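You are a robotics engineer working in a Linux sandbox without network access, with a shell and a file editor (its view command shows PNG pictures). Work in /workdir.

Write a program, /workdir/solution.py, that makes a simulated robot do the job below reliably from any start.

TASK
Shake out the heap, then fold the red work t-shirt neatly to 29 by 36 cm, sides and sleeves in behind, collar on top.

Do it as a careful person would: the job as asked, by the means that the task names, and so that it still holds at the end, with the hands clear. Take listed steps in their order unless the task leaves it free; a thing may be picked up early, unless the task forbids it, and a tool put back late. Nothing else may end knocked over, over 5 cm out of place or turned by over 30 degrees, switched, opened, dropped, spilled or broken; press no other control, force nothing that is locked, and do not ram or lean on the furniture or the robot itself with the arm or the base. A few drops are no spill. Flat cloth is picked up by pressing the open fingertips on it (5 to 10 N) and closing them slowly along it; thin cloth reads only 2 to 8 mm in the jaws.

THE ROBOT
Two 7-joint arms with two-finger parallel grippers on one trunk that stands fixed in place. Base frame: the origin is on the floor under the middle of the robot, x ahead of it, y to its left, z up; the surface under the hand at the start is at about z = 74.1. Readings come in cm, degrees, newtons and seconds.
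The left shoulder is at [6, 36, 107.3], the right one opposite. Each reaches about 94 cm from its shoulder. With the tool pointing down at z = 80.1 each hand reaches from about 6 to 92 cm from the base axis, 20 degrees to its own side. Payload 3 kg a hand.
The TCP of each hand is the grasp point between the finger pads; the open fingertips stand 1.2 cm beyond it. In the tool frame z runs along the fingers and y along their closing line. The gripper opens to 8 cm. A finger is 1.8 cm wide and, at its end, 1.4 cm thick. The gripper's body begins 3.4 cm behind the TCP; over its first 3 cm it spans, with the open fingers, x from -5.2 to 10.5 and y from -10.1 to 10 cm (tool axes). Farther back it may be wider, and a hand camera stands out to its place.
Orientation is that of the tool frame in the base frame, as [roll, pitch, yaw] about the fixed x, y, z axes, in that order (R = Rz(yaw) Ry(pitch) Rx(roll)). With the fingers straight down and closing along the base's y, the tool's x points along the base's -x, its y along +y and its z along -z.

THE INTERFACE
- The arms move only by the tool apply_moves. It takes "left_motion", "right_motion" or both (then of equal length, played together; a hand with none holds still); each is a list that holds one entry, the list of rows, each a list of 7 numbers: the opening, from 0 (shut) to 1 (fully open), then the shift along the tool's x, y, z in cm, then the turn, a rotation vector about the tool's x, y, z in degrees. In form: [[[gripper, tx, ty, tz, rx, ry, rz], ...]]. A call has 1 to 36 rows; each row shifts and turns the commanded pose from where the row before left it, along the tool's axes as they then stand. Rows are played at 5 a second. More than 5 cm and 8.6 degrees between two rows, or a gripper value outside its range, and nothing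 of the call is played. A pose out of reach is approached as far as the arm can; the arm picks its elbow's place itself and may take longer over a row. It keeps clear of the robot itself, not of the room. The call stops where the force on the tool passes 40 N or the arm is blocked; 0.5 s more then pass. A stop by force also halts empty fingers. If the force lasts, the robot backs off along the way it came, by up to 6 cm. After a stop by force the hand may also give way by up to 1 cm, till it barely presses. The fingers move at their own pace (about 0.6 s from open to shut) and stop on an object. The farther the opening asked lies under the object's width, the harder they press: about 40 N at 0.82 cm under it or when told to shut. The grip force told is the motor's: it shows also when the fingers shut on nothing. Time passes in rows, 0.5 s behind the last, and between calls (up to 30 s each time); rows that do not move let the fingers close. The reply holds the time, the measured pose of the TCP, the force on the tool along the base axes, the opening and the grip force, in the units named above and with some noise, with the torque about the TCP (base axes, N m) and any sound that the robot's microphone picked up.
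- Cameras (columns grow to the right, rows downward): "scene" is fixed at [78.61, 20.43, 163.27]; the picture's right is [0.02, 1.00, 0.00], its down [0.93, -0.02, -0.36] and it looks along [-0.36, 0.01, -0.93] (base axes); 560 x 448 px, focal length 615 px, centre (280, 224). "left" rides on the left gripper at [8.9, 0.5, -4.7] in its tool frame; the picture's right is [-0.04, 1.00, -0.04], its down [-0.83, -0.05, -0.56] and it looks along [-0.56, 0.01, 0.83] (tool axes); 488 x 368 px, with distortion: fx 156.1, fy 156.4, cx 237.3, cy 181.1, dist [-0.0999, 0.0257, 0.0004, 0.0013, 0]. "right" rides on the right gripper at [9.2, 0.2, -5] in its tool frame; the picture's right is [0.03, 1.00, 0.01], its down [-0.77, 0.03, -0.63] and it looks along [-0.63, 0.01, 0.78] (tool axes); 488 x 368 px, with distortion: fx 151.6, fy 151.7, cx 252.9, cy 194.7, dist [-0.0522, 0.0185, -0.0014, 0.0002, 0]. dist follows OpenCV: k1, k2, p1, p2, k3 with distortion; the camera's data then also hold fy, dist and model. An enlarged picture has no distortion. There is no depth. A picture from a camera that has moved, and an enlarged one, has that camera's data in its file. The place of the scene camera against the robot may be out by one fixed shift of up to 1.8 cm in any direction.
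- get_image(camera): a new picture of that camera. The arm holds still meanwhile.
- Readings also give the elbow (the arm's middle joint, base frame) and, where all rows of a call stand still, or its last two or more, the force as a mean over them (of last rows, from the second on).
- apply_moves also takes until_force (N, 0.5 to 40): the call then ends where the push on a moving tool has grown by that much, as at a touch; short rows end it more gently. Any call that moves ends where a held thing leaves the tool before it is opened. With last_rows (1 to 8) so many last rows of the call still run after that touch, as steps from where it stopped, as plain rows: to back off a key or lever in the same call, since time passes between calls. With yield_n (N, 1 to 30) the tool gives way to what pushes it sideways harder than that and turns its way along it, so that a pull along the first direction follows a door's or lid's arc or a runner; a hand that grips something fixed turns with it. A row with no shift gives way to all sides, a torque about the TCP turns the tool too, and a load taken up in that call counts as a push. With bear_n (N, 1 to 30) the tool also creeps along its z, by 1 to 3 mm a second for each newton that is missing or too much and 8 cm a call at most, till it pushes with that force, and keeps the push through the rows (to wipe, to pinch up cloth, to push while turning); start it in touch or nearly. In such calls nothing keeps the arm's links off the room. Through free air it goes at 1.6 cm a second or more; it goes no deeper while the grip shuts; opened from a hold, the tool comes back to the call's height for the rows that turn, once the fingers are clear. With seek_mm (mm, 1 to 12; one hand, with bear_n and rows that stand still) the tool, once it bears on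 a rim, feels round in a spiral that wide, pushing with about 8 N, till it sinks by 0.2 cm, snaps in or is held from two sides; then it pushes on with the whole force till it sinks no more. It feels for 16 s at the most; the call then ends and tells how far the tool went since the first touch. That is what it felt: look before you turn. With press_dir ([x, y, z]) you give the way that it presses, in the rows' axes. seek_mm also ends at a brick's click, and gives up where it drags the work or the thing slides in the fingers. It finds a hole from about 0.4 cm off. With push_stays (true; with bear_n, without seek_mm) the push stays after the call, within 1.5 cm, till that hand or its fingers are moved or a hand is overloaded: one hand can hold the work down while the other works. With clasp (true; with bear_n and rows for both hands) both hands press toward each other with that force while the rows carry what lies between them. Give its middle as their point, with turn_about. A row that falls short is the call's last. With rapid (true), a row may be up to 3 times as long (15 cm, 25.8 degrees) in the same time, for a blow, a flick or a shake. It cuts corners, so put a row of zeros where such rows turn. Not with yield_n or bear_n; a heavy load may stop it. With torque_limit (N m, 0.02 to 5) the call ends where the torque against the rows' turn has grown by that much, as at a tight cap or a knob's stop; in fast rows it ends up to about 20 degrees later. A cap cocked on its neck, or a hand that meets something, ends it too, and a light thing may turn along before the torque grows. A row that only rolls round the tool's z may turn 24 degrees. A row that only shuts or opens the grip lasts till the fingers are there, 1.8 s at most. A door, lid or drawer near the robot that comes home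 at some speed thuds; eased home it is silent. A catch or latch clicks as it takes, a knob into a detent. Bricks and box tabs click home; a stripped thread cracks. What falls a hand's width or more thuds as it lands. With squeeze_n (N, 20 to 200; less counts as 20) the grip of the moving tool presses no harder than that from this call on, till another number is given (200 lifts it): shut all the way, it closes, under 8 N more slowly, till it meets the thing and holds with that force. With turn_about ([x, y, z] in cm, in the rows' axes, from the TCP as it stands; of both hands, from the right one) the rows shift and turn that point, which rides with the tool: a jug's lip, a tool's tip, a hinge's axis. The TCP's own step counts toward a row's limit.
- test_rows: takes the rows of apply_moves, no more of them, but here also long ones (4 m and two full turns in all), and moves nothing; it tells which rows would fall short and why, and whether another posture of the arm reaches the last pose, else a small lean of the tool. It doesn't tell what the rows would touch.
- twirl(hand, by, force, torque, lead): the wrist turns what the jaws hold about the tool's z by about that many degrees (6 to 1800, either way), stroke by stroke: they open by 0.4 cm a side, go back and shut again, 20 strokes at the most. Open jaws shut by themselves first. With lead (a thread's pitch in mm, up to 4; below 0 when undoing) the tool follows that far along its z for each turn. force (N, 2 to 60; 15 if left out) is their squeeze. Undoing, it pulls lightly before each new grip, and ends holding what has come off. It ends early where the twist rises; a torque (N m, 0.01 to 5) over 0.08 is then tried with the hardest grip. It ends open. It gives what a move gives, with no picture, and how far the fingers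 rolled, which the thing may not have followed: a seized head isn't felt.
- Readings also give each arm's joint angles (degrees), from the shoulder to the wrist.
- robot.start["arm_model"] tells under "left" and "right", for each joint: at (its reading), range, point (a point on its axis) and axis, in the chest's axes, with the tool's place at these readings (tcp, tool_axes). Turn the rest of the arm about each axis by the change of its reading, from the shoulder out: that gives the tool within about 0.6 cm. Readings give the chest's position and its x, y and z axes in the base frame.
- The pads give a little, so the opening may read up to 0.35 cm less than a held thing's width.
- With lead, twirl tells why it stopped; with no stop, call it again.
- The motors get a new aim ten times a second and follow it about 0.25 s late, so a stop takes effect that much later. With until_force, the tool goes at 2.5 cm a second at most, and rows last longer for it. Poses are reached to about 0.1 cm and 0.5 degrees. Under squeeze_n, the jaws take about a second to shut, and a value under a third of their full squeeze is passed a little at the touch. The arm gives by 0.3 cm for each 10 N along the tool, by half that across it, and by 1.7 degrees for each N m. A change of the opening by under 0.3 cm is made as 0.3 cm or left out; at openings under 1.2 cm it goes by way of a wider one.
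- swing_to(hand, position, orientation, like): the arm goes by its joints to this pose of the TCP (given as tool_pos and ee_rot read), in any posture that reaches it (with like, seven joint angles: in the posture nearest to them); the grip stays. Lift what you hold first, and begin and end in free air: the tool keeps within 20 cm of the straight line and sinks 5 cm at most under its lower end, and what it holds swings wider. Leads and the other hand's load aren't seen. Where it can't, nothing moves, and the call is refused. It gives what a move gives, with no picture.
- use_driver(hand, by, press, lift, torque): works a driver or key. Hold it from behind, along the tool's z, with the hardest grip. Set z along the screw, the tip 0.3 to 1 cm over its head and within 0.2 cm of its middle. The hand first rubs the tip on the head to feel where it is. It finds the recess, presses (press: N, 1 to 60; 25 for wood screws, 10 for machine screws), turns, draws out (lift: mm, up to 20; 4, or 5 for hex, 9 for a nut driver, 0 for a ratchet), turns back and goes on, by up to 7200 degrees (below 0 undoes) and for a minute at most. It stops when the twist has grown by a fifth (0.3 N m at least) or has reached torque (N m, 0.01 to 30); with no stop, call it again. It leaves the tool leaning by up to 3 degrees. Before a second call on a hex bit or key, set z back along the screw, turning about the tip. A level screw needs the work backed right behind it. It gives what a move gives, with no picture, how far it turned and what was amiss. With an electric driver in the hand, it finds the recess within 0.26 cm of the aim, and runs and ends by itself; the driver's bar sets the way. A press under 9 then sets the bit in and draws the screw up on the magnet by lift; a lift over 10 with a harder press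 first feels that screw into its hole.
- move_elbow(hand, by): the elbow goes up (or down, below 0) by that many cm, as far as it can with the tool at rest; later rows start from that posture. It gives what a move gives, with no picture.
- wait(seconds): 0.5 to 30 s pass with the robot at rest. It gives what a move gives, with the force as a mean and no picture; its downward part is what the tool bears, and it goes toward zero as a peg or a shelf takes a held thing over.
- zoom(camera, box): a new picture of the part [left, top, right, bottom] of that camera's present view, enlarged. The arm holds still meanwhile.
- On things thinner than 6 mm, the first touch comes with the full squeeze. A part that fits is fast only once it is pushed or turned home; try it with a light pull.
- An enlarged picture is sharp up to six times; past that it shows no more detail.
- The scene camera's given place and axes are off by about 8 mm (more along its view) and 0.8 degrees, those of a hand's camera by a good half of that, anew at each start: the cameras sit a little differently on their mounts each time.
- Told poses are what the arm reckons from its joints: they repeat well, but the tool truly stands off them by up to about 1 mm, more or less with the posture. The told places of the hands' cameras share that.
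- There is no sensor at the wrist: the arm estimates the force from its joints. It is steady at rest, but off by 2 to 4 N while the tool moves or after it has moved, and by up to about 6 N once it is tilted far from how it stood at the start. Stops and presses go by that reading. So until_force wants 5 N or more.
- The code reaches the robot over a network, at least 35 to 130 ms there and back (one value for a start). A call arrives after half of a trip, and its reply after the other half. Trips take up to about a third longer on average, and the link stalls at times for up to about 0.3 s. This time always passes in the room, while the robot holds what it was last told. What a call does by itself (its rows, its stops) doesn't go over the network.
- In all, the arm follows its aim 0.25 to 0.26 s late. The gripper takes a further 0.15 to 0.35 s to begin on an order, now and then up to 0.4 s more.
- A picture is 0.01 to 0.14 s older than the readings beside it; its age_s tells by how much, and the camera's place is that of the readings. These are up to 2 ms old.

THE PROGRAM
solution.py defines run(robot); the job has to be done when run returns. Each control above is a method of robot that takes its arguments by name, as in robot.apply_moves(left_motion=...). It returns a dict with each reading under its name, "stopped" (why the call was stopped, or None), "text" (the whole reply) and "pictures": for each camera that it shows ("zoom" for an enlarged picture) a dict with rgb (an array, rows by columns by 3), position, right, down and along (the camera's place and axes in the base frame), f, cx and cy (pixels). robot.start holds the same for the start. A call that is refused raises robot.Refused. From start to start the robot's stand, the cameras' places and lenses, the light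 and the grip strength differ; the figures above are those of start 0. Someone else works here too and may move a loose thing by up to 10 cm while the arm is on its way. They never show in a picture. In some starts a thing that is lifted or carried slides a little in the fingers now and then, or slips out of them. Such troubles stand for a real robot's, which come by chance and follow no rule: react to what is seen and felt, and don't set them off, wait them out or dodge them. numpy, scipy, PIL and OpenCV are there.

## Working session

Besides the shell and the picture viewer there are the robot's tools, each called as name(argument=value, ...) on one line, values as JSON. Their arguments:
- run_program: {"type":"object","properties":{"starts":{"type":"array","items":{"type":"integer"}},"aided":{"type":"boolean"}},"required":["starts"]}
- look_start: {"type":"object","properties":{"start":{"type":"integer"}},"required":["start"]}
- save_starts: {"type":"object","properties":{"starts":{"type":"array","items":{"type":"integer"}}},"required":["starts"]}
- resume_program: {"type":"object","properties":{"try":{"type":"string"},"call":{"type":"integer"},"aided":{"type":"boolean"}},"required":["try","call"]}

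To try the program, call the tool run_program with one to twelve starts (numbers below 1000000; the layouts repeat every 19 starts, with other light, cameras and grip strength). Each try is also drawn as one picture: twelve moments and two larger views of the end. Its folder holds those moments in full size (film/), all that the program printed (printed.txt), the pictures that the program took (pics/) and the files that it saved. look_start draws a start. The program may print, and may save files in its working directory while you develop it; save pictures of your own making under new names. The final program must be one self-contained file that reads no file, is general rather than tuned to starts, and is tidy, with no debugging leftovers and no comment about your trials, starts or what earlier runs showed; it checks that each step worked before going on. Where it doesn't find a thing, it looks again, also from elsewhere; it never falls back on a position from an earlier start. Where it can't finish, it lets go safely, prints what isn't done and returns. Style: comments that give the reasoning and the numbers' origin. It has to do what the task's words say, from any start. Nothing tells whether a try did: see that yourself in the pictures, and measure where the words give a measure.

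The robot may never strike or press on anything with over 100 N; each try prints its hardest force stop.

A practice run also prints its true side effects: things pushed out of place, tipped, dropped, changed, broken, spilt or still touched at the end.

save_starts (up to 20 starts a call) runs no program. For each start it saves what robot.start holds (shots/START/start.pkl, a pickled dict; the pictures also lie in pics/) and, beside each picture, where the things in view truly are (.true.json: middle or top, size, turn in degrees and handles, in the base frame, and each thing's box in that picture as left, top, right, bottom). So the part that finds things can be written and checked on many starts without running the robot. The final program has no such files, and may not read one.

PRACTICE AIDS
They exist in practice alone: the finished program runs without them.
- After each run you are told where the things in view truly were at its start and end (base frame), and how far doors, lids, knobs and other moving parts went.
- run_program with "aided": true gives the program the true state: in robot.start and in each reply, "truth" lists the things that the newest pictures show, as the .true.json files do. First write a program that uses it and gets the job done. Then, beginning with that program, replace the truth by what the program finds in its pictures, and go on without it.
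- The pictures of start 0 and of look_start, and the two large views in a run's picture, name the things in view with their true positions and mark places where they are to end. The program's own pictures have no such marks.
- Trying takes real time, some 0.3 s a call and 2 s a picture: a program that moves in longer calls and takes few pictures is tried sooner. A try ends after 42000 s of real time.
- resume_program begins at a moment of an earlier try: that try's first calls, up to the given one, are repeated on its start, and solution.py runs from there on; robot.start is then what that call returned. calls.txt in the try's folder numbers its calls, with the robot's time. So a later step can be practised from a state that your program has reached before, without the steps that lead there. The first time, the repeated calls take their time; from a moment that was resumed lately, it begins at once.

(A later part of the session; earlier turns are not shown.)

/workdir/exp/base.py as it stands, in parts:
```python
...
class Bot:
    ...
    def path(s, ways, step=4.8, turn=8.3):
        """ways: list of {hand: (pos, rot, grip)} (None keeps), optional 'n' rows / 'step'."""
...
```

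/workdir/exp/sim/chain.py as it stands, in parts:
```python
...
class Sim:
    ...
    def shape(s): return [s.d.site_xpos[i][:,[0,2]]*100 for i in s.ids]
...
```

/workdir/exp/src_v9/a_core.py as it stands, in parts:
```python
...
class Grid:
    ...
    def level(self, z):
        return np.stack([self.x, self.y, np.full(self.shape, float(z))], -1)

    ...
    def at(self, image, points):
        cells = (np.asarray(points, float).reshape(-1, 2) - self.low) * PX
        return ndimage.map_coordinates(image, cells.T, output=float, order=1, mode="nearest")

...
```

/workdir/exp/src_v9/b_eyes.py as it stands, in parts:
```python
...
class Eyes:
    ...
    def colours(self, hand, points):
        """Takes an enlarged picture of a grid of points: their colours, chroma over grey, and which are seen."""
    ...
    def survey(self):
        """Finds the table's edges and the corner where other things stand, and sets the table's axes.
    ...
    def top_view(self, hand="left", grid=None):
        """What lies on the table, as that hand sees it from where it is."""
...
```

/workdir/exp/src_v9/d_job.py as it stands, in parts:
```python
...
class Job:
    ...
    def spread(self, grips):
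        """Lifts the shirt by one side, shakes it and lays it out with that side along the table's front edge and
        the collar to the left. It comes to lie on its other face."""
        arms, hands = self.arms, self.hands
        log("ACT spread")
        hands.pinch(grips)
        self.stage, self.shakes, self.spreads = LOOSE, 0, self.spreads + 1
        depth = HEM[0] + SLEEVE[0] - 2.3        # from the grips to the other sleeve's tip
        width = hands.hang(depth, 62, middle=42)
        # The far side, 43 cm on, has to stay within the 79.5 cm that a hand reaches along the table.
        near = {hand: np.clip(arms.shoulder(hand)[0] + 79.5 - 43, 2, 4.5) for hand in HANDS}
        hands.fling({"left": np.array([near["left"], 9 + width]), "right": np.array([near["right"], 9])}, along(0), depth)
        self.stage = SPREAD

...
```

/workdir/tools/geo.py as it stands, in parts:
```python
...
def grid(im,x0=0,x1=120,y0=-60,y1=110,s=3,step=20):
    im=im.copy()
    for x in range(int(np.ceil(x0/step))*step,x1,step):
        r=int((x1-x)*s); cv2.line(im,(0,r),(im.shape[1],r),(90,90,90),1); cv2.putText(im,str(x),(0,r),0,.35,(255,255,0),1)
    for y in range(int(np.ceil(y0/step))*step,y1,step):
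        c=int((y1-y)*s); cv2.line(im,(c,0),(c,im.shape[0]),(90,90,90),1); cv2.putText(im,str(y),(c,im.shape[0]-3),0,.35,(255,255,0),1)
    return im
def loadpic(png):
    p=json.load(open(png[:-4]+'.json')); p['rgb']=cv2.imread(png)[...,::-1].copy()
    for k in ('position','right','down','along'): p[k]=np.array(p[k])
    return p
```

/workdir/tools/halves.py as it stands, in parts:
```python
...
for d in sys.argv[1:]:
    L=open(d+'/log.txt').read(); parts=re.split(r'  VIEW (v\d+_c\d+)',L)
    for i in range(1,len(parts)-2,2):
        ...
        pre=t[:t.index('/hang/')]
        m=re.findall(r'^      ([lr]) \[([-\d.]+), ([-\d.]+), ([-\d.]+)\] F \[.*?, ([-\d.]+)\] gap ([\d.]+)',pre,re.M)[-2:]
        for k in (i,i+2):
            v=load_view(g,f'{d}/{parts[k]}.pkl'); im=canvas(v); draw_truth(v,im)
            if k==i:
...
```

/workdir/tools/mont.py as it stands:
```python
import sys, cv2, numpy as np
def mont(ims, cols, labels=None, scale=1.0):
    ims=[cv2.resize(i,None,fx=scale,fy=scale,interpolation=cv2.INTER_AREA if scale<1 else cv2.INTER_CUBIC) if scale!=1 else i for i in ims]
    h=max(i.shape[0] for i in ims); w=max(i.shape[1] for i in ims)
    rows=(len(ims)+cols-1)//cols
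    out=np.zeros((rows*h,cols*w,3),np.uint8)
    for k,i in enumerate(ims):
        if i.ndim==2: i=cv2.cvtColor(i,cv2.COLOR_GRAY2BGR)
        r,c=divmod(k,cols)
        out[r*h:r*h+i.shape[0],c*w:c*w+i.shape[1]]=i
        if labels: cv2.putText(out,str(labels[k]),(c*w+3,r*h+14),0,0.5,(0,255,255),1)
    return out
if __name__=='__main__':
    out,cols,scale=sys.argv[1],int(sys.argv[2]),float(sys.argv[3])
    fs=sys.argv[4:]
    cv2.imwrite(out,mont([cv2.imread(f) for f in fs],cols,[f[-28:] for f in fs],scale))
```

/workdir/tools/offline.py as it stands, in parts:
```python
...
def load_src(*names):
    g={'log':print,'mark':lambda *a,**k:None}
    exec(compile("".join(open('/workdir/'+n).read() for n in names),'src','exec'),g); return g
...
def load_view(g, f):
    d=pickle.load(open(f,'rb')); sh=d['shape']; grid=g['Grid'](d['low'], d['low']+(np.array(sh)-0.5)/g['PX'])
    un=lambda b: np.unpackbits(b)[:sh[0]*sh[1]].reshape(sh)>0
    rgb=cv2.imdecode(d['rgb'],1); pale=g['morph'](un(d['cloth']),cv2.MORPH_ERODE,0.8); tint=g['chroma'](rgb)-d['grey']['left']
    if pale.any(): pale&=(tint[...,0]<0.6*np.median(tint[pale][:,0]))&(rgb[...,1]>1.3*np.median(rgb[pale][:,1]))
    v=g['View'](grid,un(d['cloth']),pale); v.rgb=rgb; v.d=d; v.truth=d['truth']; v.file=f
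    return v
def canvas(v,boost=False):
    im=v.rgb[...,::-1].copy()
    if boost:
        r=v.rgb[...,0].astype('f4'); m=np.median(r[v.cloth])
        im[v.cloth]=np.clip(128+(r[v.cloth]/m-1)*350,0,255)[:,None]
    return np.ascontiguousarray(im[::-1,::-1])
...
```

run_program(starts=[300,301,302,303,304,305,306,307,308,309,310,311])

```text
start 300: the program ran to its end; ended at 2623 s after 1029 calls; force stops 0; side effects: none; picture: runs/020_start300/film.png
truly, at the start (base frame, cm): red work t-shirt middle [53.9, 36.3, 78.0], its own corners (two of the hem, then the upper outer ends) [[56.0, 27.2, 74.0], [51.9, 37.1, 73.8], [67.4, 30.2, 74.8], [49.0, 28.7, 73.7]], the middle of its top edge [55.4, 47.6, 74.1], 12% lying open
truly, at the end (base frame, cm): red work t-shirt middle [51.4, 26.7, 74.9], its own corners (two of the hem, then the upper outer ends) [[36.1, 23.2, 74.3], [39.5, 30.3, 73.8], [46.7, 25.6, 73.7], [49.2, 31.6, 74.5]], the middle of its top edge [34.0, 19.9, 74.5], 27% lying open
Starting again: folded, the shirt is not neat (27.5 by 34.9 cm).
Starting again: folded, the shirt is not neat (26.7 by 35.4 cm).
Letting go and looking again: stopped in row 4 (right hand): the held thing left the tool; the commanded pose is now the measured one.
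Letting go and looking again: stopped in row 11 (right hand): the held thing left the tool; the commanded pose is now the measured one.
Starting again: folded in half, the shirt is not neat (47.2 by 34.5 cm).
Letting go and looking again: a place to pinch is out of reach.
Letting go and looking again: stopped in row 4 (right hand): the held thing left the tool; the commanded pose is now the measured one.
Starting again: folded, the shirt is not neat (28.3 by 34.0 cm).
The shirt is folded, collar on top, to 28.5 by 35.9 cm.

start 301: the program ran to its end; ended at 705 s after 271 calls; force stops 0; side effects: none; picture: runs/020_start301/film.png
truly, at the start (base frame, cm): red work t-shirt middle [58.3, 38.4, 78.5], its own corners (two of the hem, then the upper outer ends) [[56.0, 47.5, 74.4], [60.3, 37.7, 74.3], [44.6, 44.3, 75.3], [63.0, 46.2, 74.2]], the middle of its top edge [57.0, 27.1, 74.5], 12% lying open
truly, at the end (base frame, cm): red work t-shirt middle [51.8, 21.7, 75.6], its own corners (two of the hem, then the upper outer ends) [[37.8, 15.7, 74.3], [35.6, 24.5, 74.3], [46.2, 16.7, 74.2], [49.4, 21.7, 74.6]], the middle of its top edge [35.0, 18.3, 74.3], 28% lying open
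The shirt is folded, collar on top, to 29.3 by 34.7 cm.

start 302: the program ran to its end; ended at 495 s after 196 calls; force stops 0; side effects: none; picture: runs/020_start302/film.png
truly, at the start (base frame, cm): red work t-shirt middle [63.7, 19.2, 78.4], its own corners (two of the hem, then the upper outer ends) [[61.0, 8.2, 74.9], [59.6, 19.2, 74.6], [74.8, 12.7, 75.8], [54.1, 12.0, 74.6]], the middle of its top edge [65.9, 30.0, 74.8], 13% lying open
truly, at the end (base frame, cm): red work t-shirt middle [54.8, 6.4, 75.9], its own corners (two of the hem, then the upper outer ends) [[38.7, 4.7, 76.0], [41.9, 11.7, 74.7], [49.5, 5.5, 74.6], [53.2, 10.5, 75.5]], the middle of its top edge [36.5, 6.9, 75.4], 28% lying open
The shirt is folded, collar on top, to 28.5 by 35.9 cm.

start 303: the program ran to its end; ended at 1234 s after 478 calls; force stops 0; side effects: none; picture: runs/020_start303/film.png
truly, at the start (base frame, cm): red work t-shirt middle [54.7, 36.7, 77.4], its own corners (two of the hem, then the upper outer ends) [[56.8, 27.5, 73.4], [52.7, 37.5, 73.2], [68.2, 30.5, 74.2], [49.8, 29.1, 73.1]], the middle of its top edge [56.3, 48.0, 73.5], 12% lying open
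truly, at the end (base frame, cm): red work t-shirt middle [53.3, 23.8, 75.0], its own corners (two of the hem, then the upper outer ends) [[62.1, 19.5, 73.2], [40.1, 26.8, 73.4], [47.5, 20.3, 73.5], [46.1, 6.4, 73.7]], the middle of its top edge [32.6, 23.0, 74.0], 29% lying open
Starting again: folded, the shirt is not neat (31.9 by 39.6 cm).
Letting go and looking again: stopped in row 6 (right hand): the held thing left the tool; the commanded pose is now the measured one.
The shirt is folded, collar on top, to 31.2 by 37.2 cm.

start 304: the program ran to its end; ended at 427 s after 167 calls; force stops 0; side effects: none; picture: runs/020_start304/film.png
truly, at the start (base frame, cm): red work t-shirt middle [66.4, 26.1, 77.9], its own corners (two of the hem, then the upper outer ends) [[67.4, 33.2, 74.3], [67.1, 23.2, 74.3], [48.3, 28.9, 74.2], [73.8, 30.1, 74.2]], the middle of its top edge [60.5, 19.2, 74.3], 14% lying open
truly, at the end (base frame, cm): red work t-shirt middle [59.0, 10.2, 75.5], its own corners (two of the hem, then the upper outer ends) [[47.8, 12.9, 74.8], [46.4, 13.2, 74.4], [55.0, 6.2, 74.2], [54.5, 15.4, 75.4]], the middle of its top edge [40.2, 10.5, 74.3], 28% lying open
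The shirt is folded, collar on top, to 28.0 by 35.2 cm.

start 305: the program ran to its end; ended at 912 s after 366 calls; force stops 0; side effects: none; picture: runs/020_start305/film.png
truly, at the start (base frame, cm): red work t-shirt middle [62.9, 23.5, 78.0], its own corners (two of the hem, then the upper outer ends) [[63.1, 14.1, 74.0], [61.1, 24.7, 73.8], [74.9, 14.7, 74.8], [56.6, 17.0, 73.7]], the middle of its top edge [66.7, 34.2, 74.1], 12% lying open
truly, at the end (base frame, cm): red work t-shirt middle [57.4, 8.9, 74.8], its own corners (two of the hem, then the upper outer ends) [[39.9, 4.4, 73.8], [44.4, 12.1, 73.8], [50.4, 5.3, 73.7], [56.6, 13.8, 75.4]], the middle of its top edge [40.5, 7.8, 73.9], 28% lying open
Letting go and looking again: stopped in row 4 (right hand): the held thing left the tool; the commanded pose is now the measured one.
Letting go and looking again: stopped in row 4 (left hand): the held thing left the tool; the commanded pose is now the measured one.
The shirt is folded, collar on top, to 29.0 by 34.5 cm.

start 306: the program ran to its end; ended at 973 s after 375 calls; force stops 0; side effects: none; picture: runs/020_start306/film.png
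truly, at the start (base frame, cm): red work t-shirt middle [69.9, 20.8, 78.2], its own corners (two of the hem, then the upper outer ends) [[70.5, 30.1, 74.2], [71.6, 19.5, 74.0], [58.7, 30.5, 75.0], [76.8, 26.7, 73.9]], the middle of its top edge [65.2, 10.4, 74.3], 12% lying open
truly, at the end (base frame, cm): red work t-shirt middle [59.7, 8.6, 75.3], its own corners (two of the hem, then the upper outer ends) [[48.0, 7.8, 74.9], [45.3, 18.8, 74.0], [54.2, 9.1, 73.9], [58.2, 10.8, 74.4]], the middle of its top edge [42.1, 9.9, 74.0], 28% lying open
Starting again: folded, the shirt is not neat (27.8 by 34.8 cm).
The shirt is folded, collar on top, to 29.2 by 34.4 cm.

start 307: the program ran to its end; ended at 402 s after 149 calls; force stops 0; side effects: none; picture: runs/020_start307/film.png
truly, at the start (base frame, cm): red work t-shirt middle [65.1, 18.0, 78.3], its own corners (two of the hem, then the upper outer ends) [[64.5, 8.7, 74.2], [63.4, 19.3, 74.0], [76.3, 8.2, 75.1], [58.2, 12.1, 74.0]], the middle of its top edge [69.8, 28.4, 74.3], 12% lying open
truly, at the end (base frame, cm): red work t-shirt middle [57.4, 5.3, 75.2], its own corners (two of the hem, then the upper outer ends) [[42.9, 3.0, 74.3], [46.1, 14.8, 74.3], [50.6, 4.7, 74.0], [47.9, -7.6, 74.6]], the middle of its top edge [38.9, 6.5, 74.1], 30% lying open
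The shirt is folded, collar on top, to 30.6 by 36.0 cm.

start 308: the program ran to its end; ended at 1053 s after 408 calls; force stops 0; side effects: none; picture: runs/020_start308/film.png
truly, at the start (base frame, cm): red work t-shirt middle [61.9, 14.3, 78.0], its own corners (two of the hem, then the upper outer ends) [[63.7, 6.4, 74.2], [65.6, 17.3, 74.2], [70.2, 7.1, 74.2], [56.6, 10.0, 74.1]], the middle of its top edge [70.7, 26.9, 74.4], 14% lying open
truly, at the end (base frame, cm): red work t-shirt middle [53.1, 0.6, 75.1], its own corners (two of the hem, then the upper outer ends) [[39.9, -5.2, 74.6], [41.4, 8.4, 74.8], [46.4, -2.4, 74.1], [48.8, 3.5, 74.5]], the middle of its top edge [34.2, 4.8, 74.2], 30% lying open
Starting again: folded, the shirt is not neat (31.8 by 35.9 cm).
The shirt is folded, collar on top, to 29.1 by 36.2 cm.

start 309: the program ran to its end; ended at 388 s after 153 calls; force stops 0; side effects: none; picture: runs/020_start309/film.png
truly, at the start (base frame, cm): red work t-shirt middle [60.0, 32.1, 78.6], its own corners (two of the hem, then the upper outer ends) [[61.0, 40.0, 74.9], [64.6, 34.5, 75.0], [49.0, 41.7, 76.0], [68.0, 42.7, 74.9]], the middle of its top edge [60.0, 23.5, 75.2], 14% lying open
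truly, at the end (base frame, cm): red work t-shirt middle [55.0, 17.3, 76.0], its own corners (two of the hem, then the upper outer ends) [[41.7, 12.7, 75.2], [43.4, 20.2, 75.4], [48.4, 14.0, 74.9], [52.2, 21.0, 75.8]], the middle of its top edge [36.3, 14.1, 75.0], 30% lying open
The shirt is folded, collar on top, to 29.7 by 36.9 cm.

start 310: the program ran to its end; ended at 1112 s after 422 calls; force stops 0; side effects: none; picture: runs/020_start310/film.png
truly, at the start (base frame, cm): red work t-shirt middle [62.4, 23.7, 77.1], its own corners (two of the hem, then the upper outer ends) [[65.8, 32.2, 73.4], [67.6, 21.2, 73.3], [52.7, 27.9, 74.0], [72.7, 28.7, 73.2]], the middle of its top edge [54.0, 10.8, 73.7], 14% lying open
truly, at the end (base frame, cm): red work t-shirt middle [53.9, 8.6, 74.3], its own corners (two of the hem, then the upper outer ends) [[37.9, 5.9, 73.3], [40.8, 14.4, 73.4], [49.2, 4.4, 73.2], [48.9, 9.8, 73.6]], the middle of its top edge [35.6, 11.4, 73.3], 29% lying open
Letting go and looking again: the left hand holds no cloth.
Letting go and looking again: stopped in row 4 (left hand): the held thing left the tool; the commanded pose is now the measured one.
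The shirt is folded, collar on top, to 29.3 by 35.3 cm.

start 311: the program ran to its end; ended at 424 s after 170 calls; force stops 0; side effects: none; picture: runs/020_start311/film.png
truly, at the start (base frame, cm): red work t-shirt middle [59.1, 30.7, 78.5], its own corners (two of the hem, then the upper outer ends) [[60.4, 21.4, 74.4], [57.2, 31.7, 74.3], [72.1, 23.4, 75.3], [53.6, 23.5, 74.2]], the middle of its top edge [61.6, 41.8, 74.5], 12% lying open
truly, at the end (base frame, cm): red work t-shirt middle [55.2, 15.4, 75.6], its own corners (two of the hem, then the upper outer ends) [[41.2, 14.7, 74.3], [63.6, 17.8, 74.6], [45.9, 16.8, 75.4], [54.4, 17.7, 76.4]], the middle of its top edge [36.6, 13.6, 74.3], 28% lying open
The shirt is folded, collar on top, to 29.1 by 36.5 cm.
```

```bash
cd /workdir; ls runs/020_start303 runs/020_start303/film; cat > tools/replay.py <<'EOF'
"""Rebuilds the top views of a tidy run from its pics: writes vNN_cNN.pkl/.jpg and prints the measures."""
import sys,json; sys.path.insert(0,'/workdir/tools')
from offline import *
g=load_src('src/a_core.py','src/b_eyes.py','src/c_shirt.py'); g['log']=lambda *a:None
start=pickle.load(open('/workdir/shots/0/start.pkl','rb'))
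for d in sys.argv[1:]:
    class R:
        class Refused(Exception): pass
        def zoom(s,**k): return dict(pictures=dict(zoom=s.pic))
    r=R(); r.start=dict(start,pictures={h:loadpic(d+f'/pics/000_{h}.png') for h in ('left','right')})
    a=g['Arms'](r); e=g['Eyes'](a); n=0; story=[]
    for f in sorted(glob.glob(d+'/pics/*_zoom.png'),key=lambda f:int(f.split('/')[-1].split('_')[0])):
        j=json.load(open(f[:-4]+'.json'))
        r.pic=loadpic(f)
        if r.pic['along'][2]>-0.93 or r.pic['position'][2]<135: continue
        if n==0: e.survey()
        v=e.top_view(); n+=1; name=f"{d}/v{n:02d}_c{int(f.split('/')[-1].split('_')[0])}"
        pickle.dump(dict(low=v.grid.low,shape=v.grid.shape,rgb=cv2.imencode('.png',e.colours('left',e.grid.level(0.5))[0])[1],cloth=np.packbits(v.cloth),truth=None,origin=a.frame.origin,axes=a.frame.axes,deep=e.deep,clutter=e.clutter,grey=e.grey),open(name+'.pkl','wb'))
        cv2.imwrite(name+'.jpg',canvas(load_view(g,name+'.pkl')))
    print(d,n)
EOF
python tools/replay.py runs/020_start*; python - <<'EOF'
import glob,cv2,sys; sys.path.insert(0,'/workdir/tools')
from mont import mont
ds=sorted(glob.glob('/workdir/runs/020_start*'))
cv2.imwrite('/workdir/view/a.png',mont([cv2.imread(sorted(glob.glob(d+'/v*.jpg'))[-1])[-240:-40,295:495] for d in ds],6,[d[-3:] for d in ds],1.5))
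EOF
```

```text
runs/020_start303:
calls.txt
film
film.png
pics
printed.txt
solution.py

runs/020_start303/film:
00_0s.png
01_44s.png
02_82s.png
03_129s.png
04_207s.png
05_291s.png
06_418s.png
07_578s.png
08_803s.png
09_943s.png
10_1104s.png
11_1234s.png
runs/020_start300 49
runs/020_start301 14
runs/020_start302 12
runs/020_start303 25
runs/020_start304 10
runs/020_start305 19
runs/020_start306 20
runs/020_start307 10
runs/020_start308 21
runs/020_start309 10
runs/020_start310 21
runs/020_start311 10
```

View /workdir/view/a.png

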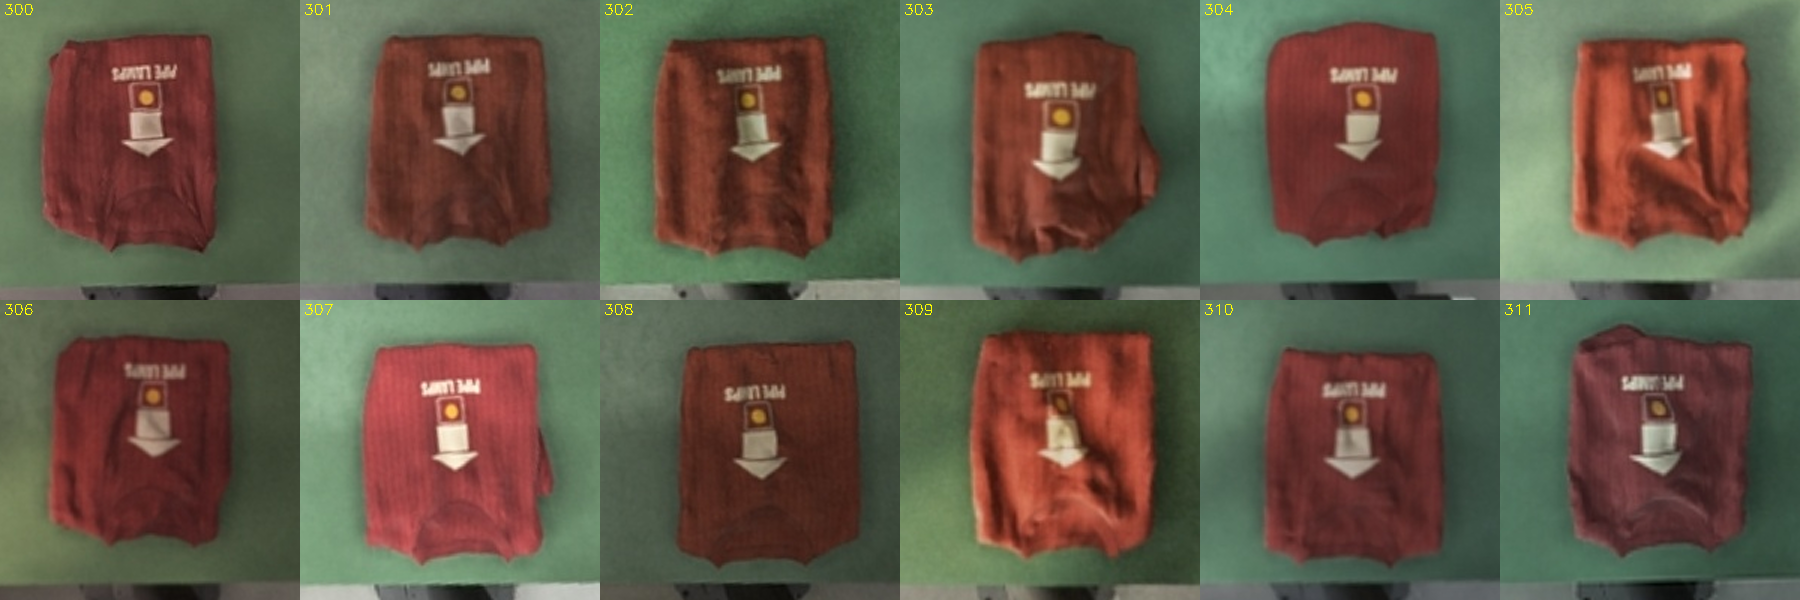

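```bash
cd /workdir && cat > tools/foldseq.py <<'EOF'
"""flat, halved, half tucked, folded views of every fold sequence: foldseq.py scale dirs..."""
import sys,re; sys.path.insert(0,'/workdir/tools')
from offline import *
g=load_src('src/a_core.py','src/b_eyes.py','src/c_shirt.py'); g['log']=lambda *a:None
def sequences(d):
    vs=[load_view(g,f) for f in sorted(glob.glob(d+'/v*.pkl'))]; vs=[v for v in vs if v.grid.shape[1]>500]
    for i,v in enumerate(vs[:-1]):
        w=vs[i+1]
        if v.face_up and v.area>2600 and w.face_up and 1300<w.area<1900:
            p=g['Packet'](w)
            if not(31<p.length<42 and p.width<64 and p.fill>0.75): continue
            seq=[v,w]
            for x in vs[i+2:i+5]:
                if x.face_up and 750<x.area<1600 and g['Packet'](x).fill>0.72 and g['Packet'](x).width<52: seq.append(x)
                else: break
            yield seq if len(seq)<5 else seq[:3]+seq[4:]
if __name__=='__main__':
    ims=[];labs=[]
    for d in sys.argv[2:]:
        for seq in sequences(d):
            f=g['Flat'](seq[0]); ps=[g['Packet'](v) for v in seq[1:]]
            name=d[-3:]+' '+seq[0].file.split('/')[-1][:3]
            print(name,'F %.1f %.1f %.1f %.3f'%(f.length,f.width,f.skew,f.openness),*('| L%.1f W%.1f %.1f/%.1f f%.2f'%(p.length,p.width,p.sides[1],p.sides[-1],p.fill) for p in ps))
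            row=[canvas(seq[0])[-300:-40,200:500]]+[canvas(v)[-300:-40,a:b] for v,(a,b) in zip(seq[1:],((280,520),(315,520),(315,485)))]
            row=np.hstack(row); ims.append(np.pad(row,((0,0),(0,915-row.shape[1]),(0,0)))); labs.append(name)
    cv2.imwrite('/workdir/view/a.png',mont(ims,2,labs,float(sys.argv[1])))
EOF
python tools/foldseq.py 1.0 runs/020_start30[12459] runs/020_start310; echo; python tools/foldseq.py 1.05 runs/020_start30[03678] runs/020_start311
```

```text
301 v11 F 66.1 46.6 2.7 0.909 | L34.2 W56.7 26.7/26.1 f0.82 | L34.2 W40.5 13.3/25.6 f0.86 | L34.7 W29.3 14.3/14.7 f0.92
302 v09 F 67.9 47.3 1.0 0.948 | L35.7 W60.1 27.5/29.0 f0.81 | L35.5 W47.2 14.6/30.0 f0.83 | L36.2 W28.7 16.3/12.9 f0.93
304 v07 F 66.2 44.3 1.3 0.886 | L35.5 W52.5 25.2/24.9 f0.85 | L35.2 W39.9 14.3/25.0 f0.89 | L35.5 W28.0 15.6/12.6 f0.93
305 v11 F 66.1 47.2 2.4 0.932 | L35.0 W57.4 28.2/25.8 f0.84 | L34.7 W43.8 17.5/24.5 f0.85
305 v16 F 65.6 45.9 2.4 0.892 | L34.4 W52.8 25.3/25.2 f0.87 | L34.0 W39.8 13.8/24.6 f0.89 | L34.2 W28.7 15.3/14.0 f0.94
309 v07 F 67.1 49.0 3.4 0.960 | L37.6 W56.8 25.7/26.9 f0.82 | L37.0 W42.1 13.4/27.1 f0.87 | L37.2 W29.9 14.7/15.5 f0.94
310 v12 F 66.3 45.5 1.5 0.889 | L36.9 W52.8 26.7/25.0 f0.85 | L36.3 W46.3 19.0/25.4 f0.82
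310 v18 F 64.4 48.2 3.9 0.888 | L35.4 W59.7 27.2/30.6 f0.83 | L35.5 W46.3 13.1/30.8 f0.82 | L35.0 W28.9 14.2/14.9 f0.94

300 v07 F 66.3 46.1 1.8 0.904 | L34.5 W55.0 26.2/26.2 f0.86 | L34.5 W42.5 15.8/26.0 f0.90 | L34.9 W27.3 16.9/10.6 f0.93
300 v15 F 66.2 42.8 0.7 0.862 | L34.2 W52.2 27.1/23.2 f0.87 | L34.4 W38.7 14.7/23.2 f0.91 | L35.2 W26.5 17.1/9.8 f0.93
300 v30 F 64.2 46.8 4.7 0.851 | L34.1 W46.9 18.0/28.2 f0.92
300 v36 F 65.4 43.9 1.4 0.847 | L33.6 W48.0 21.8/25.2 f0.91 | L33.6 W43.4 17.7/25.4 f0.92 | L25.8 W39.9 18.6/15.5 f0.74
300 v46 F 65.5 47.0 3.7 0.897 | L34.7 W55.1 24.8/27.0 f0.84 | L35.0 W44.6 14.9/28.0 f0.86 | L35.9 W28.2 17.1/11.4 f0.91
303 v07 F 66.1 45.2 2.9 0.871 | L36.9 W51.8 23.3/26.1 f0.85 | L37.5 W39.5 13.1/25.8 f0.89 | L39.0 W31.3 15.6/14.4 f0.83
303 v15 F 66.4 44.6 3.0 0.883 | L36.2 W60.5 25.3/30.5 f0.79
303 v22 F 66.1 44.9 2.5 0.864 | L36.7 W51.4 26.6/23.6 f0.85 | L36.9 W36.2 13.0/23.0 f0.91 | L36.9 W30.7 14.4/14.8 f0.85
306 v09 F 67.0 43.4 1.2 0.880 | L34.7 W53.3 27.6/24.0 f0.86 | L34.8 W40.0 15.7/23.6 f0.89 | L34.8 W27.7 17.7/10.6 f0.94
306 v17 F 66.8 43.0 0.7 0.869 | L34.1 W48.6 25.2/22.1 f0.89 | L34.3 W38.0 15.1/21.7 f0.90 | L34.2 W29.1 16.7/12.7 f0.93
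307 v07 F 66.2 43.2 0.5 0.870 | L36.0 W50.4 26.9/23.3 f0.86 | L35.8 W37.0 13.7/23.0 f0.91 | L35.8 W30.6 14.6/14.8 f0.90
308 v10 F 65.5 45.1 0.9 0.881 | L37.2 W52.7 27.1/24.7 f0.86 | L35.7 W37.8 12.3/24.3 f0.88 | L35.9 W31.8 13.2/18.6 f0.89
308 v18 F 65.3 44.5 2.8 0.868 | L36.7 W53.5 24.4/26.8 f0.84 | L36.2 W41.5 12.3/26.8 f0.84 | L36.2 W29.1 12.9/16.4 f0.95
311 v07 F 66.6 46.1 2.7 0.918 | L35.3 W56.5 25.4/26.8 f0.82 | L35.9 W42.0 13.3/26.8 f0.84 | L36.6 W29.2 14.4/15.0 f0.92
```

View /workdir/view/a.png

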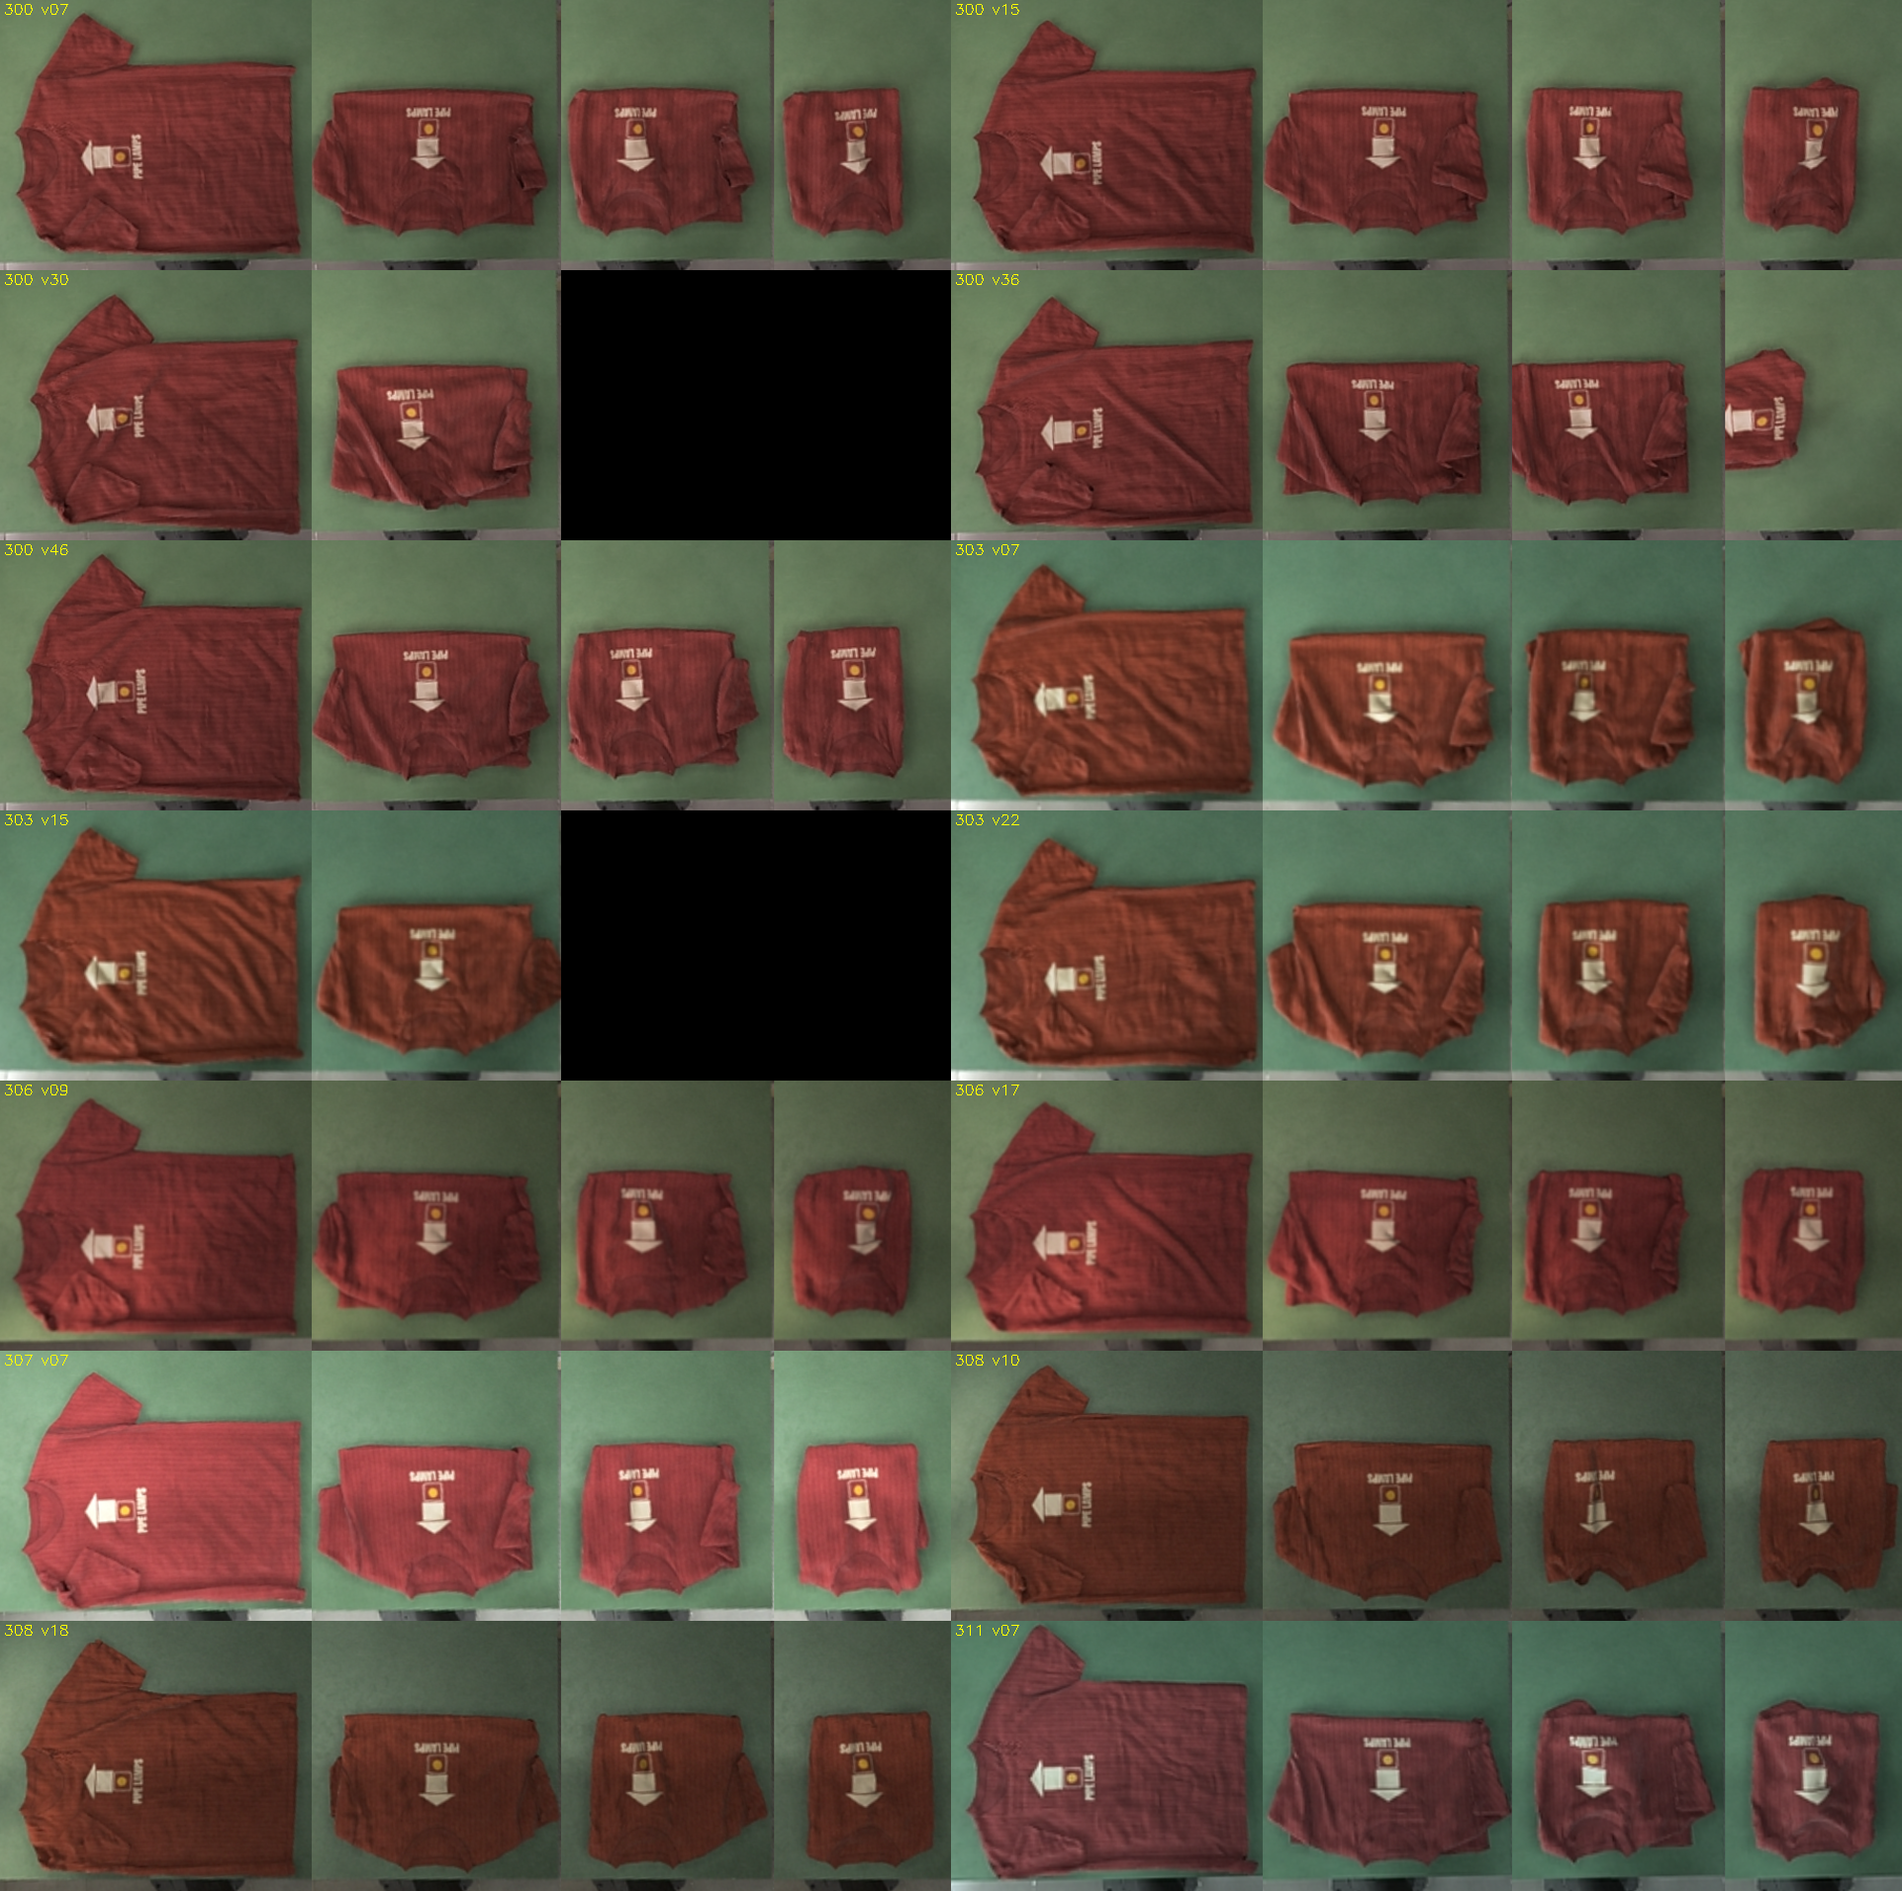

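```bash
cd /workdir && cat > tools/bias.py <<'EOF'
"""shift of the top view against the truth, from the hem edge and the neck of open lays"""
import sys,re; sys.path.insert(0,'/workdir/tools')
from offline import *
g=load_src('src/a_core.py','src/b_eyes.py','src/c_shirt.py'); g['log']=lambda *a:None
def bias(d):
    H=[];N=[];U=[];F=[]
    for f in sorted(glob.glob(d+'/v*.pkl')):
        v=load_view(g,f)
        if v.grid.shape[1]<500 or not v.truth: continue
        c=np.array(v.truth['c'])[:,:2]; n=np.array(v.truth['neck'][:2])
        if v.area>2750 and n[1]>65:
            h=c[np.argmax(c[:2,0])]
            H.append(-v.grid.at(v.depth,h+[-3,0])[0]); N.append(v.grid.at(v.depth,n)[0])
        if 800<v.area<1800 and n[0]<10 and 22<n[1]<38 and v.face_up: U.append(-v.grid.at(v.depth,n)[0])
    m=lambda a: np.median(a) if a else np.nan
    return m(H),m(N),m(U),len(H)
if __name__=='__main__':
  for d in sys.argv[1:]:
    h,n,u,k=bias(d)
    if not k: continue
    L=open(d+'/log.txt').read()
    left=re.findall(r'ACT tuck 1.*?PACKET \[.*?\] \[\S+ +(\S+) +\S+ +(\S+)',L,re.S)
    print(d[-12:],'hem %+.1f neck %+.1f -> dy %+.1f stretch %+.1f | du %+.1f'%(h,n,(h+n)/2,n-h,u),k,left)
EOF
python tools/bias.py runs/014_start* runs/018_start* runs/019_start* | sort -t'>' -k2.5,2.9g
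```

```text
014_start115 hem -2.2 neck -1.0 -> dy -1.6 stretch +1.2 | du -1.0 1 [('36.2', '12.5')]
018_start112 hem -2.0 neck -1.1 -> dy -1.6 stretch +0.9 | du +0.1 3 []
014_start116 hem -2.1 neck -1.0 -> dy -1.5 stretch +1.1 | du -0.5 1 [('35.1', '11.8')]
s/018_start6 hem -1.9 neck -1.0 -> dy -1.5 stretch +0.8 | du +0.5 3 [('36.', '13.9')]
014_start118 hem -2.4 neck -0.4 -> dy -1.4 stretch +2.0 | du -1.0 5 [('37.1', '13.3'), ('36.1', '13.6')]
018_start114 hem -1.7 neck -0.7 -> dy -1.2 stretch +0.9 | du -0.6 3 [('36.8', '13.5')]
/018_start14 hem -1.5 neck -0.3 -> dy -0.9 stretch +1.1 | du -0.3 1 [('36.3', '13.6')]
014_start113 hem -1.0 neck -0.9 -> dy -0.9 stretch +0.1 | du +0.3 1 [('36.3', '11.9')]
019_start204 hem -1.0 neck -0.6 -> dy -0.8 stretch +0.4 | du +0.1 3 [('35.7', '13.7')]
018_start107 hem -0.8 neck -0.7 -> dy -0.7 stretch +0.1 | du +nan 12 []
019_start202 hem -0.9 neck -0.5 -> dy -0.7 stretch +0.5 | du -0.5 1 [('36.9', '12.9')]
019_start208 hem -0.7 neck -0.8 -> dy -0.7 stretch -0.1 | du -0.3 1 [('37.6', '13.1')]
014_start110 hem -0.9 neck -0.3 -> dy -0.6 stretch +0.6 | du +0.7 1 [('36.1', '12.6')]
019_start207 hem +0.0 neck -1.3 -> dy -0.6 stretch -1.3 | du +nan 5 []
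s/018_start9 hem -1.2 neck +0.1 -> dy -0.6 stretch +1.3 | du -0.1 4 [('35.8', '14.2')]
018_start100 hem -0.7 neck -0.3 -> dy -0.5 stretch +0.4 | du -0.1 5 [('36.5', '26.2'), ('36.2', '14.2')]
019_start205 hem -1.0 neck +0.0 -> dy -0.5 stretch +1.1 | du +0.2 3 [('35.', '13.9')]
019_start211 hem -0.4 neck -0.6 -> dy -0.5 stretch -0.2 | du +0.8 3 [('34.8', '13.3'), ('35.6', '14.1')]
018_start103 hem -0.8 neck +0.0 -> dy -0.4 stretch +0.9 | du +0.2 5 [('35.5', '14.'), ('36.8', '14.8')]
014_start104 hem -0.3 neck -0.3 -> dy -0.3 stretch +0.0 | du -0.5 3 [('35.1', '12.9')]
014_start101 hem +0.4 neck -0.8 -> dy -0.2 stretch -1.2 | du +0.6 1 [('35.', '13.6')]
019_start200 hem -0.1 neck -0.2 -> dy -0.2 stretch -0.1 | du -0.7 2 [('36.', '14.2')]
019_start210 hem -0.6 neck +0.1 -> dy -0.2 stretch +0.7 | du -0.0 3 [('35.3', '15.')]
014_start109 hem -0.3 neck +0.1 -> dy -0.1 stretch +0.4 | du -0.3 2 [('34.2', '12.8')]
018_start119 hem +0.3 neck -0.5 -> dy -0.1 stretch -0.9 | du +1.4 6 []
019_start203 hem -0.2 neck -0.0 -> dy -0.1 stretch +0.2 | du +0.4 4 [('35.2', '13.5'), ('35.5', '14.1')]
019_start201 hem +0.1 neck -0.0 -> dy +0.0 stretch -0.1 | du -0.2 5 [('33.4', '15.8')]
018_start106 hem +0.0 neck +0.2 -> dy +0.1 stretch +0.1 | du +1.2 4 [('34.4', '14.4')]
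014_start108 hem +0.1 neck +0.4 -> dy +0.2 stretch +0.2 | du -0.1 2 [('34.8', '13.8')]
014_start105 hem +1.1 neck -0.4 -> dy +0.3 stretch -1.5 | du +0.4 4 []
019_start209 hem -0.3 neck +0.9 -> dy +0.3 stretch +1.2 | du -0.8 3 [('35.', '15.1')]
014_start117 hem +0.5 neck +0.2 -> dy +0.4 stretch -0.3 | du -0.4 3 [('33.', '15.7')]
s/018_start2 hem +0.7 neck +0.1 -> dy +0.4 stretch -0.6 | du +nan 2 []
019_start206 hem +0.7 neck +0.4 -> dy +0.6 stretch -0.4 | du -0.0 9 []
```

```bash
cd /workdir && cat > tools/gripstats.py <<'EOF'
"""true grip places against the openness after each lay"""
import sys,re; sys.path.insert(0,'/workdir/tools')
from offline import *
from bias import bias,g
rows=[]
for d in sys.argv[1:]:
    L=open(d+'/log.txt').read(); parts=re.split(r'  VIEW (v\d+_c\d+)',L); b=bias(d)
    for i in range(1,len(parts)-2,2):
        t=parts[i+1]
        if 'ACT spread' not in t or 'MISHAP' in t or 'INJECT' in t: continue
        pre=t[:t.index('/hang/')]
        m=re.findall(r'^      ([lr]) \[([-\d.]+), ([-\d.]+), ([-\d.]+)\] F \[.*?, ([-\d.]+)\] gap ([\d.]+)',pre,re.M)[-2:]
        P={x[0]:np.array(x[1:3],float) for x in m}; G={x[0]:float(x[5]) for x in m}
        v,w=(load_view(g,f'{d}/{parts[k]}.pkl') for k in (i,i+2))
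        c=np.array(v.truth['c'])[:,:2]; n=np.array(v.truth['neck'][:2])
        h=c[np.argmin(np.linalg.norm(c[:2]-P['r'],axis=1))]; s=c[2+np.argmin(np.linalg.norm(c[2:]-P['l'],axis=1))]
        e=g['unit'](s-n); q=P['l']-n
        if np.linalg.norm(h-P['r'])>20 or w.area<2400: continue
        f=g['Flat'](w)
        if f.width>56: continue
        taut=float(re.search(r'TAUT \S+ (\S+)',t)[1])
        rows.append([v.area>2500,b[0],b[1],*(P['r']-h),q@e,q@[e[1],-e[0]],G['l'],G['r'],taut,np.linalg.norm(P['l']-P['r']),v.truth['open'],w.truth['open'],f.heading-90,f.width])
R=np.array(rows,float); np.save('/tmp/grips.npy',R)
names='later hemb neckb r_du r_dv l_along l_in gl gr taut span before after head width'.split()
for later in (0,1):
    X=R[(R[:,0]==later)&np.isfinite(R[:,1])]; print('later',later,len(X))
    for k in range(1,len(names)): print('  %-8s mean %6.2f sd %5.2f  corr open %+.2f head %+.2f width %+.2f hemb %+.2f'%(names[k],X[:,k].mean(),X[:,k].std(),*(np.corrcoef(X[:,k],X[:,j])[0,1] for j in (12,13,14,1))))
EOF
python tools/gripstats.py runs/014_start* runs/018_start* runs/019_start*
```

```text
later 0 51
  hemb     mean  -0.50 sd  0.86  corr open -0.35 head -0.22 width -0.26 hemb +1.00
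  neckb    mean  -0.30 sd  0.55  corr open -0.19 head -0.26 width +0.03 hemb +0.46
  r_du     mean   0.18 sd  1.55  corr open +0.07 head -0.12 width +0.06 hemb +0.16
  r_dv     mean   2.33 sd  1.12  corr open -0.17 head -0.21 width -0.20 hemb +0.51
  l_along  mean  24.09 sd  3.40  corr open +0.35 head -0.09 width +0.34 hemb -0.03
  l_in     mean   0.15 sd  0.79  corr open +0.28 head -0.05 width +0.23 hemb -0.03
  gl       mean   0.37 sd  0.09  corr open -0.11 head +0.07 width -0.10 hemb +0.27
  gr       mean   0.43 sd  0.12  corr open -0.58 head -0.50 width -0.42 hemb +0.25
  taut     mean  56.51 sd  1.91  corr open +0.27 head +0.24 width +0.04 hemb -0.58
  span     mean  51.75 sd  2.43  corr open +0.09 head +0.01 width -0.13 hemb -0.08
  before   mean   0.57 sd  0.06  corr open +0.14 head +0.00 width +0.07 hemb +0.14
  after    mean   0.82 sd  0.04  corr open +1.00 head +0.53 width +0.70 hemb -0.35
  head     mean  -3.76 sd  5.92  corr open +0.53 head +1.00 width +0.42 hemb -0.22
  width    mean  45.27 sd  2.56  corr open +0.70 head +0.42 width +1.00 hemb -0.26
later 1 85
  hemb     mean  -0.31 sd  0.85  corr open -0.13 head -0.19 width -0.23 hemb +1.00
  neckb    mean  -0.31 sd  0.48  corr open +0.14 head -0.22 width +0.03 hemb +0.32
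  r_du     mean   0.02 sd  2.51  corr open -0.61 head +0.08 width +0.34 hemb +0.02
  r_dv     mean   1.87 sd  1.75  corr open +0.22 head +0.11 width -0.39 hemb +0.41
  l_along  mean  23.60 sd  1.60  corr open +0.29 head -0.29 width +0.22 hemb -0.10
  l_in     mean  -0.51 sd  1.27  corr open +0.09 head -0.08 width -0.03 hemb -0.32
  gl       mean   0.37 sd  0.08  corr open -0.09 head -0.27 width +0.02 hemb -0.03
  gr       mean   0.44 sd  0.16  corr open -0.37 head -0.25 width +0.02 hemb +0.09
  taut     mean  56.81 sd  2.48  corr open +0.63 head +0.39 width -0.22 hemb -0.28
  span     mean  52.69 sd  2.37  corr open +0.65 head +0.20 width -0.24 hemb -0.12
  before   mean   0.82 sd  0.04  corr open +0.30 head +0.27 width +0.02 hemb -0.08
  after    mean   0.85 sd  0.03  corr open +1.00 head +0.07 width -0.03 hemb -0.13
  head     mean  -0.63 sd  3.68  corr open +0.07 head +1.00 width +0.25 hemb -0.19
  width    mean  46.07 sd  2.08  corr open -0.03 head +0.25 width +1.00 hemb -0.23
```

```bash
cd /workdir && python tools/tuckgaps.py runs/012_start* runs/014_start* runs/018_start* runs/019_start* 2>/dev/null | sed -E 's/\| L.*//' | grep hem | awk '{printf "%s\n",$0}' | sed -E 's/ [0-9.]+\/-?[0-9]+NS? / /g; s/ [0-9.]+\/-?[0-9]+NS? / /g; s/hem //; s/\| R//' | paste - - | column -t -s$'\t' | cut -c1-190
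```

```text
bash: column: command not found
```

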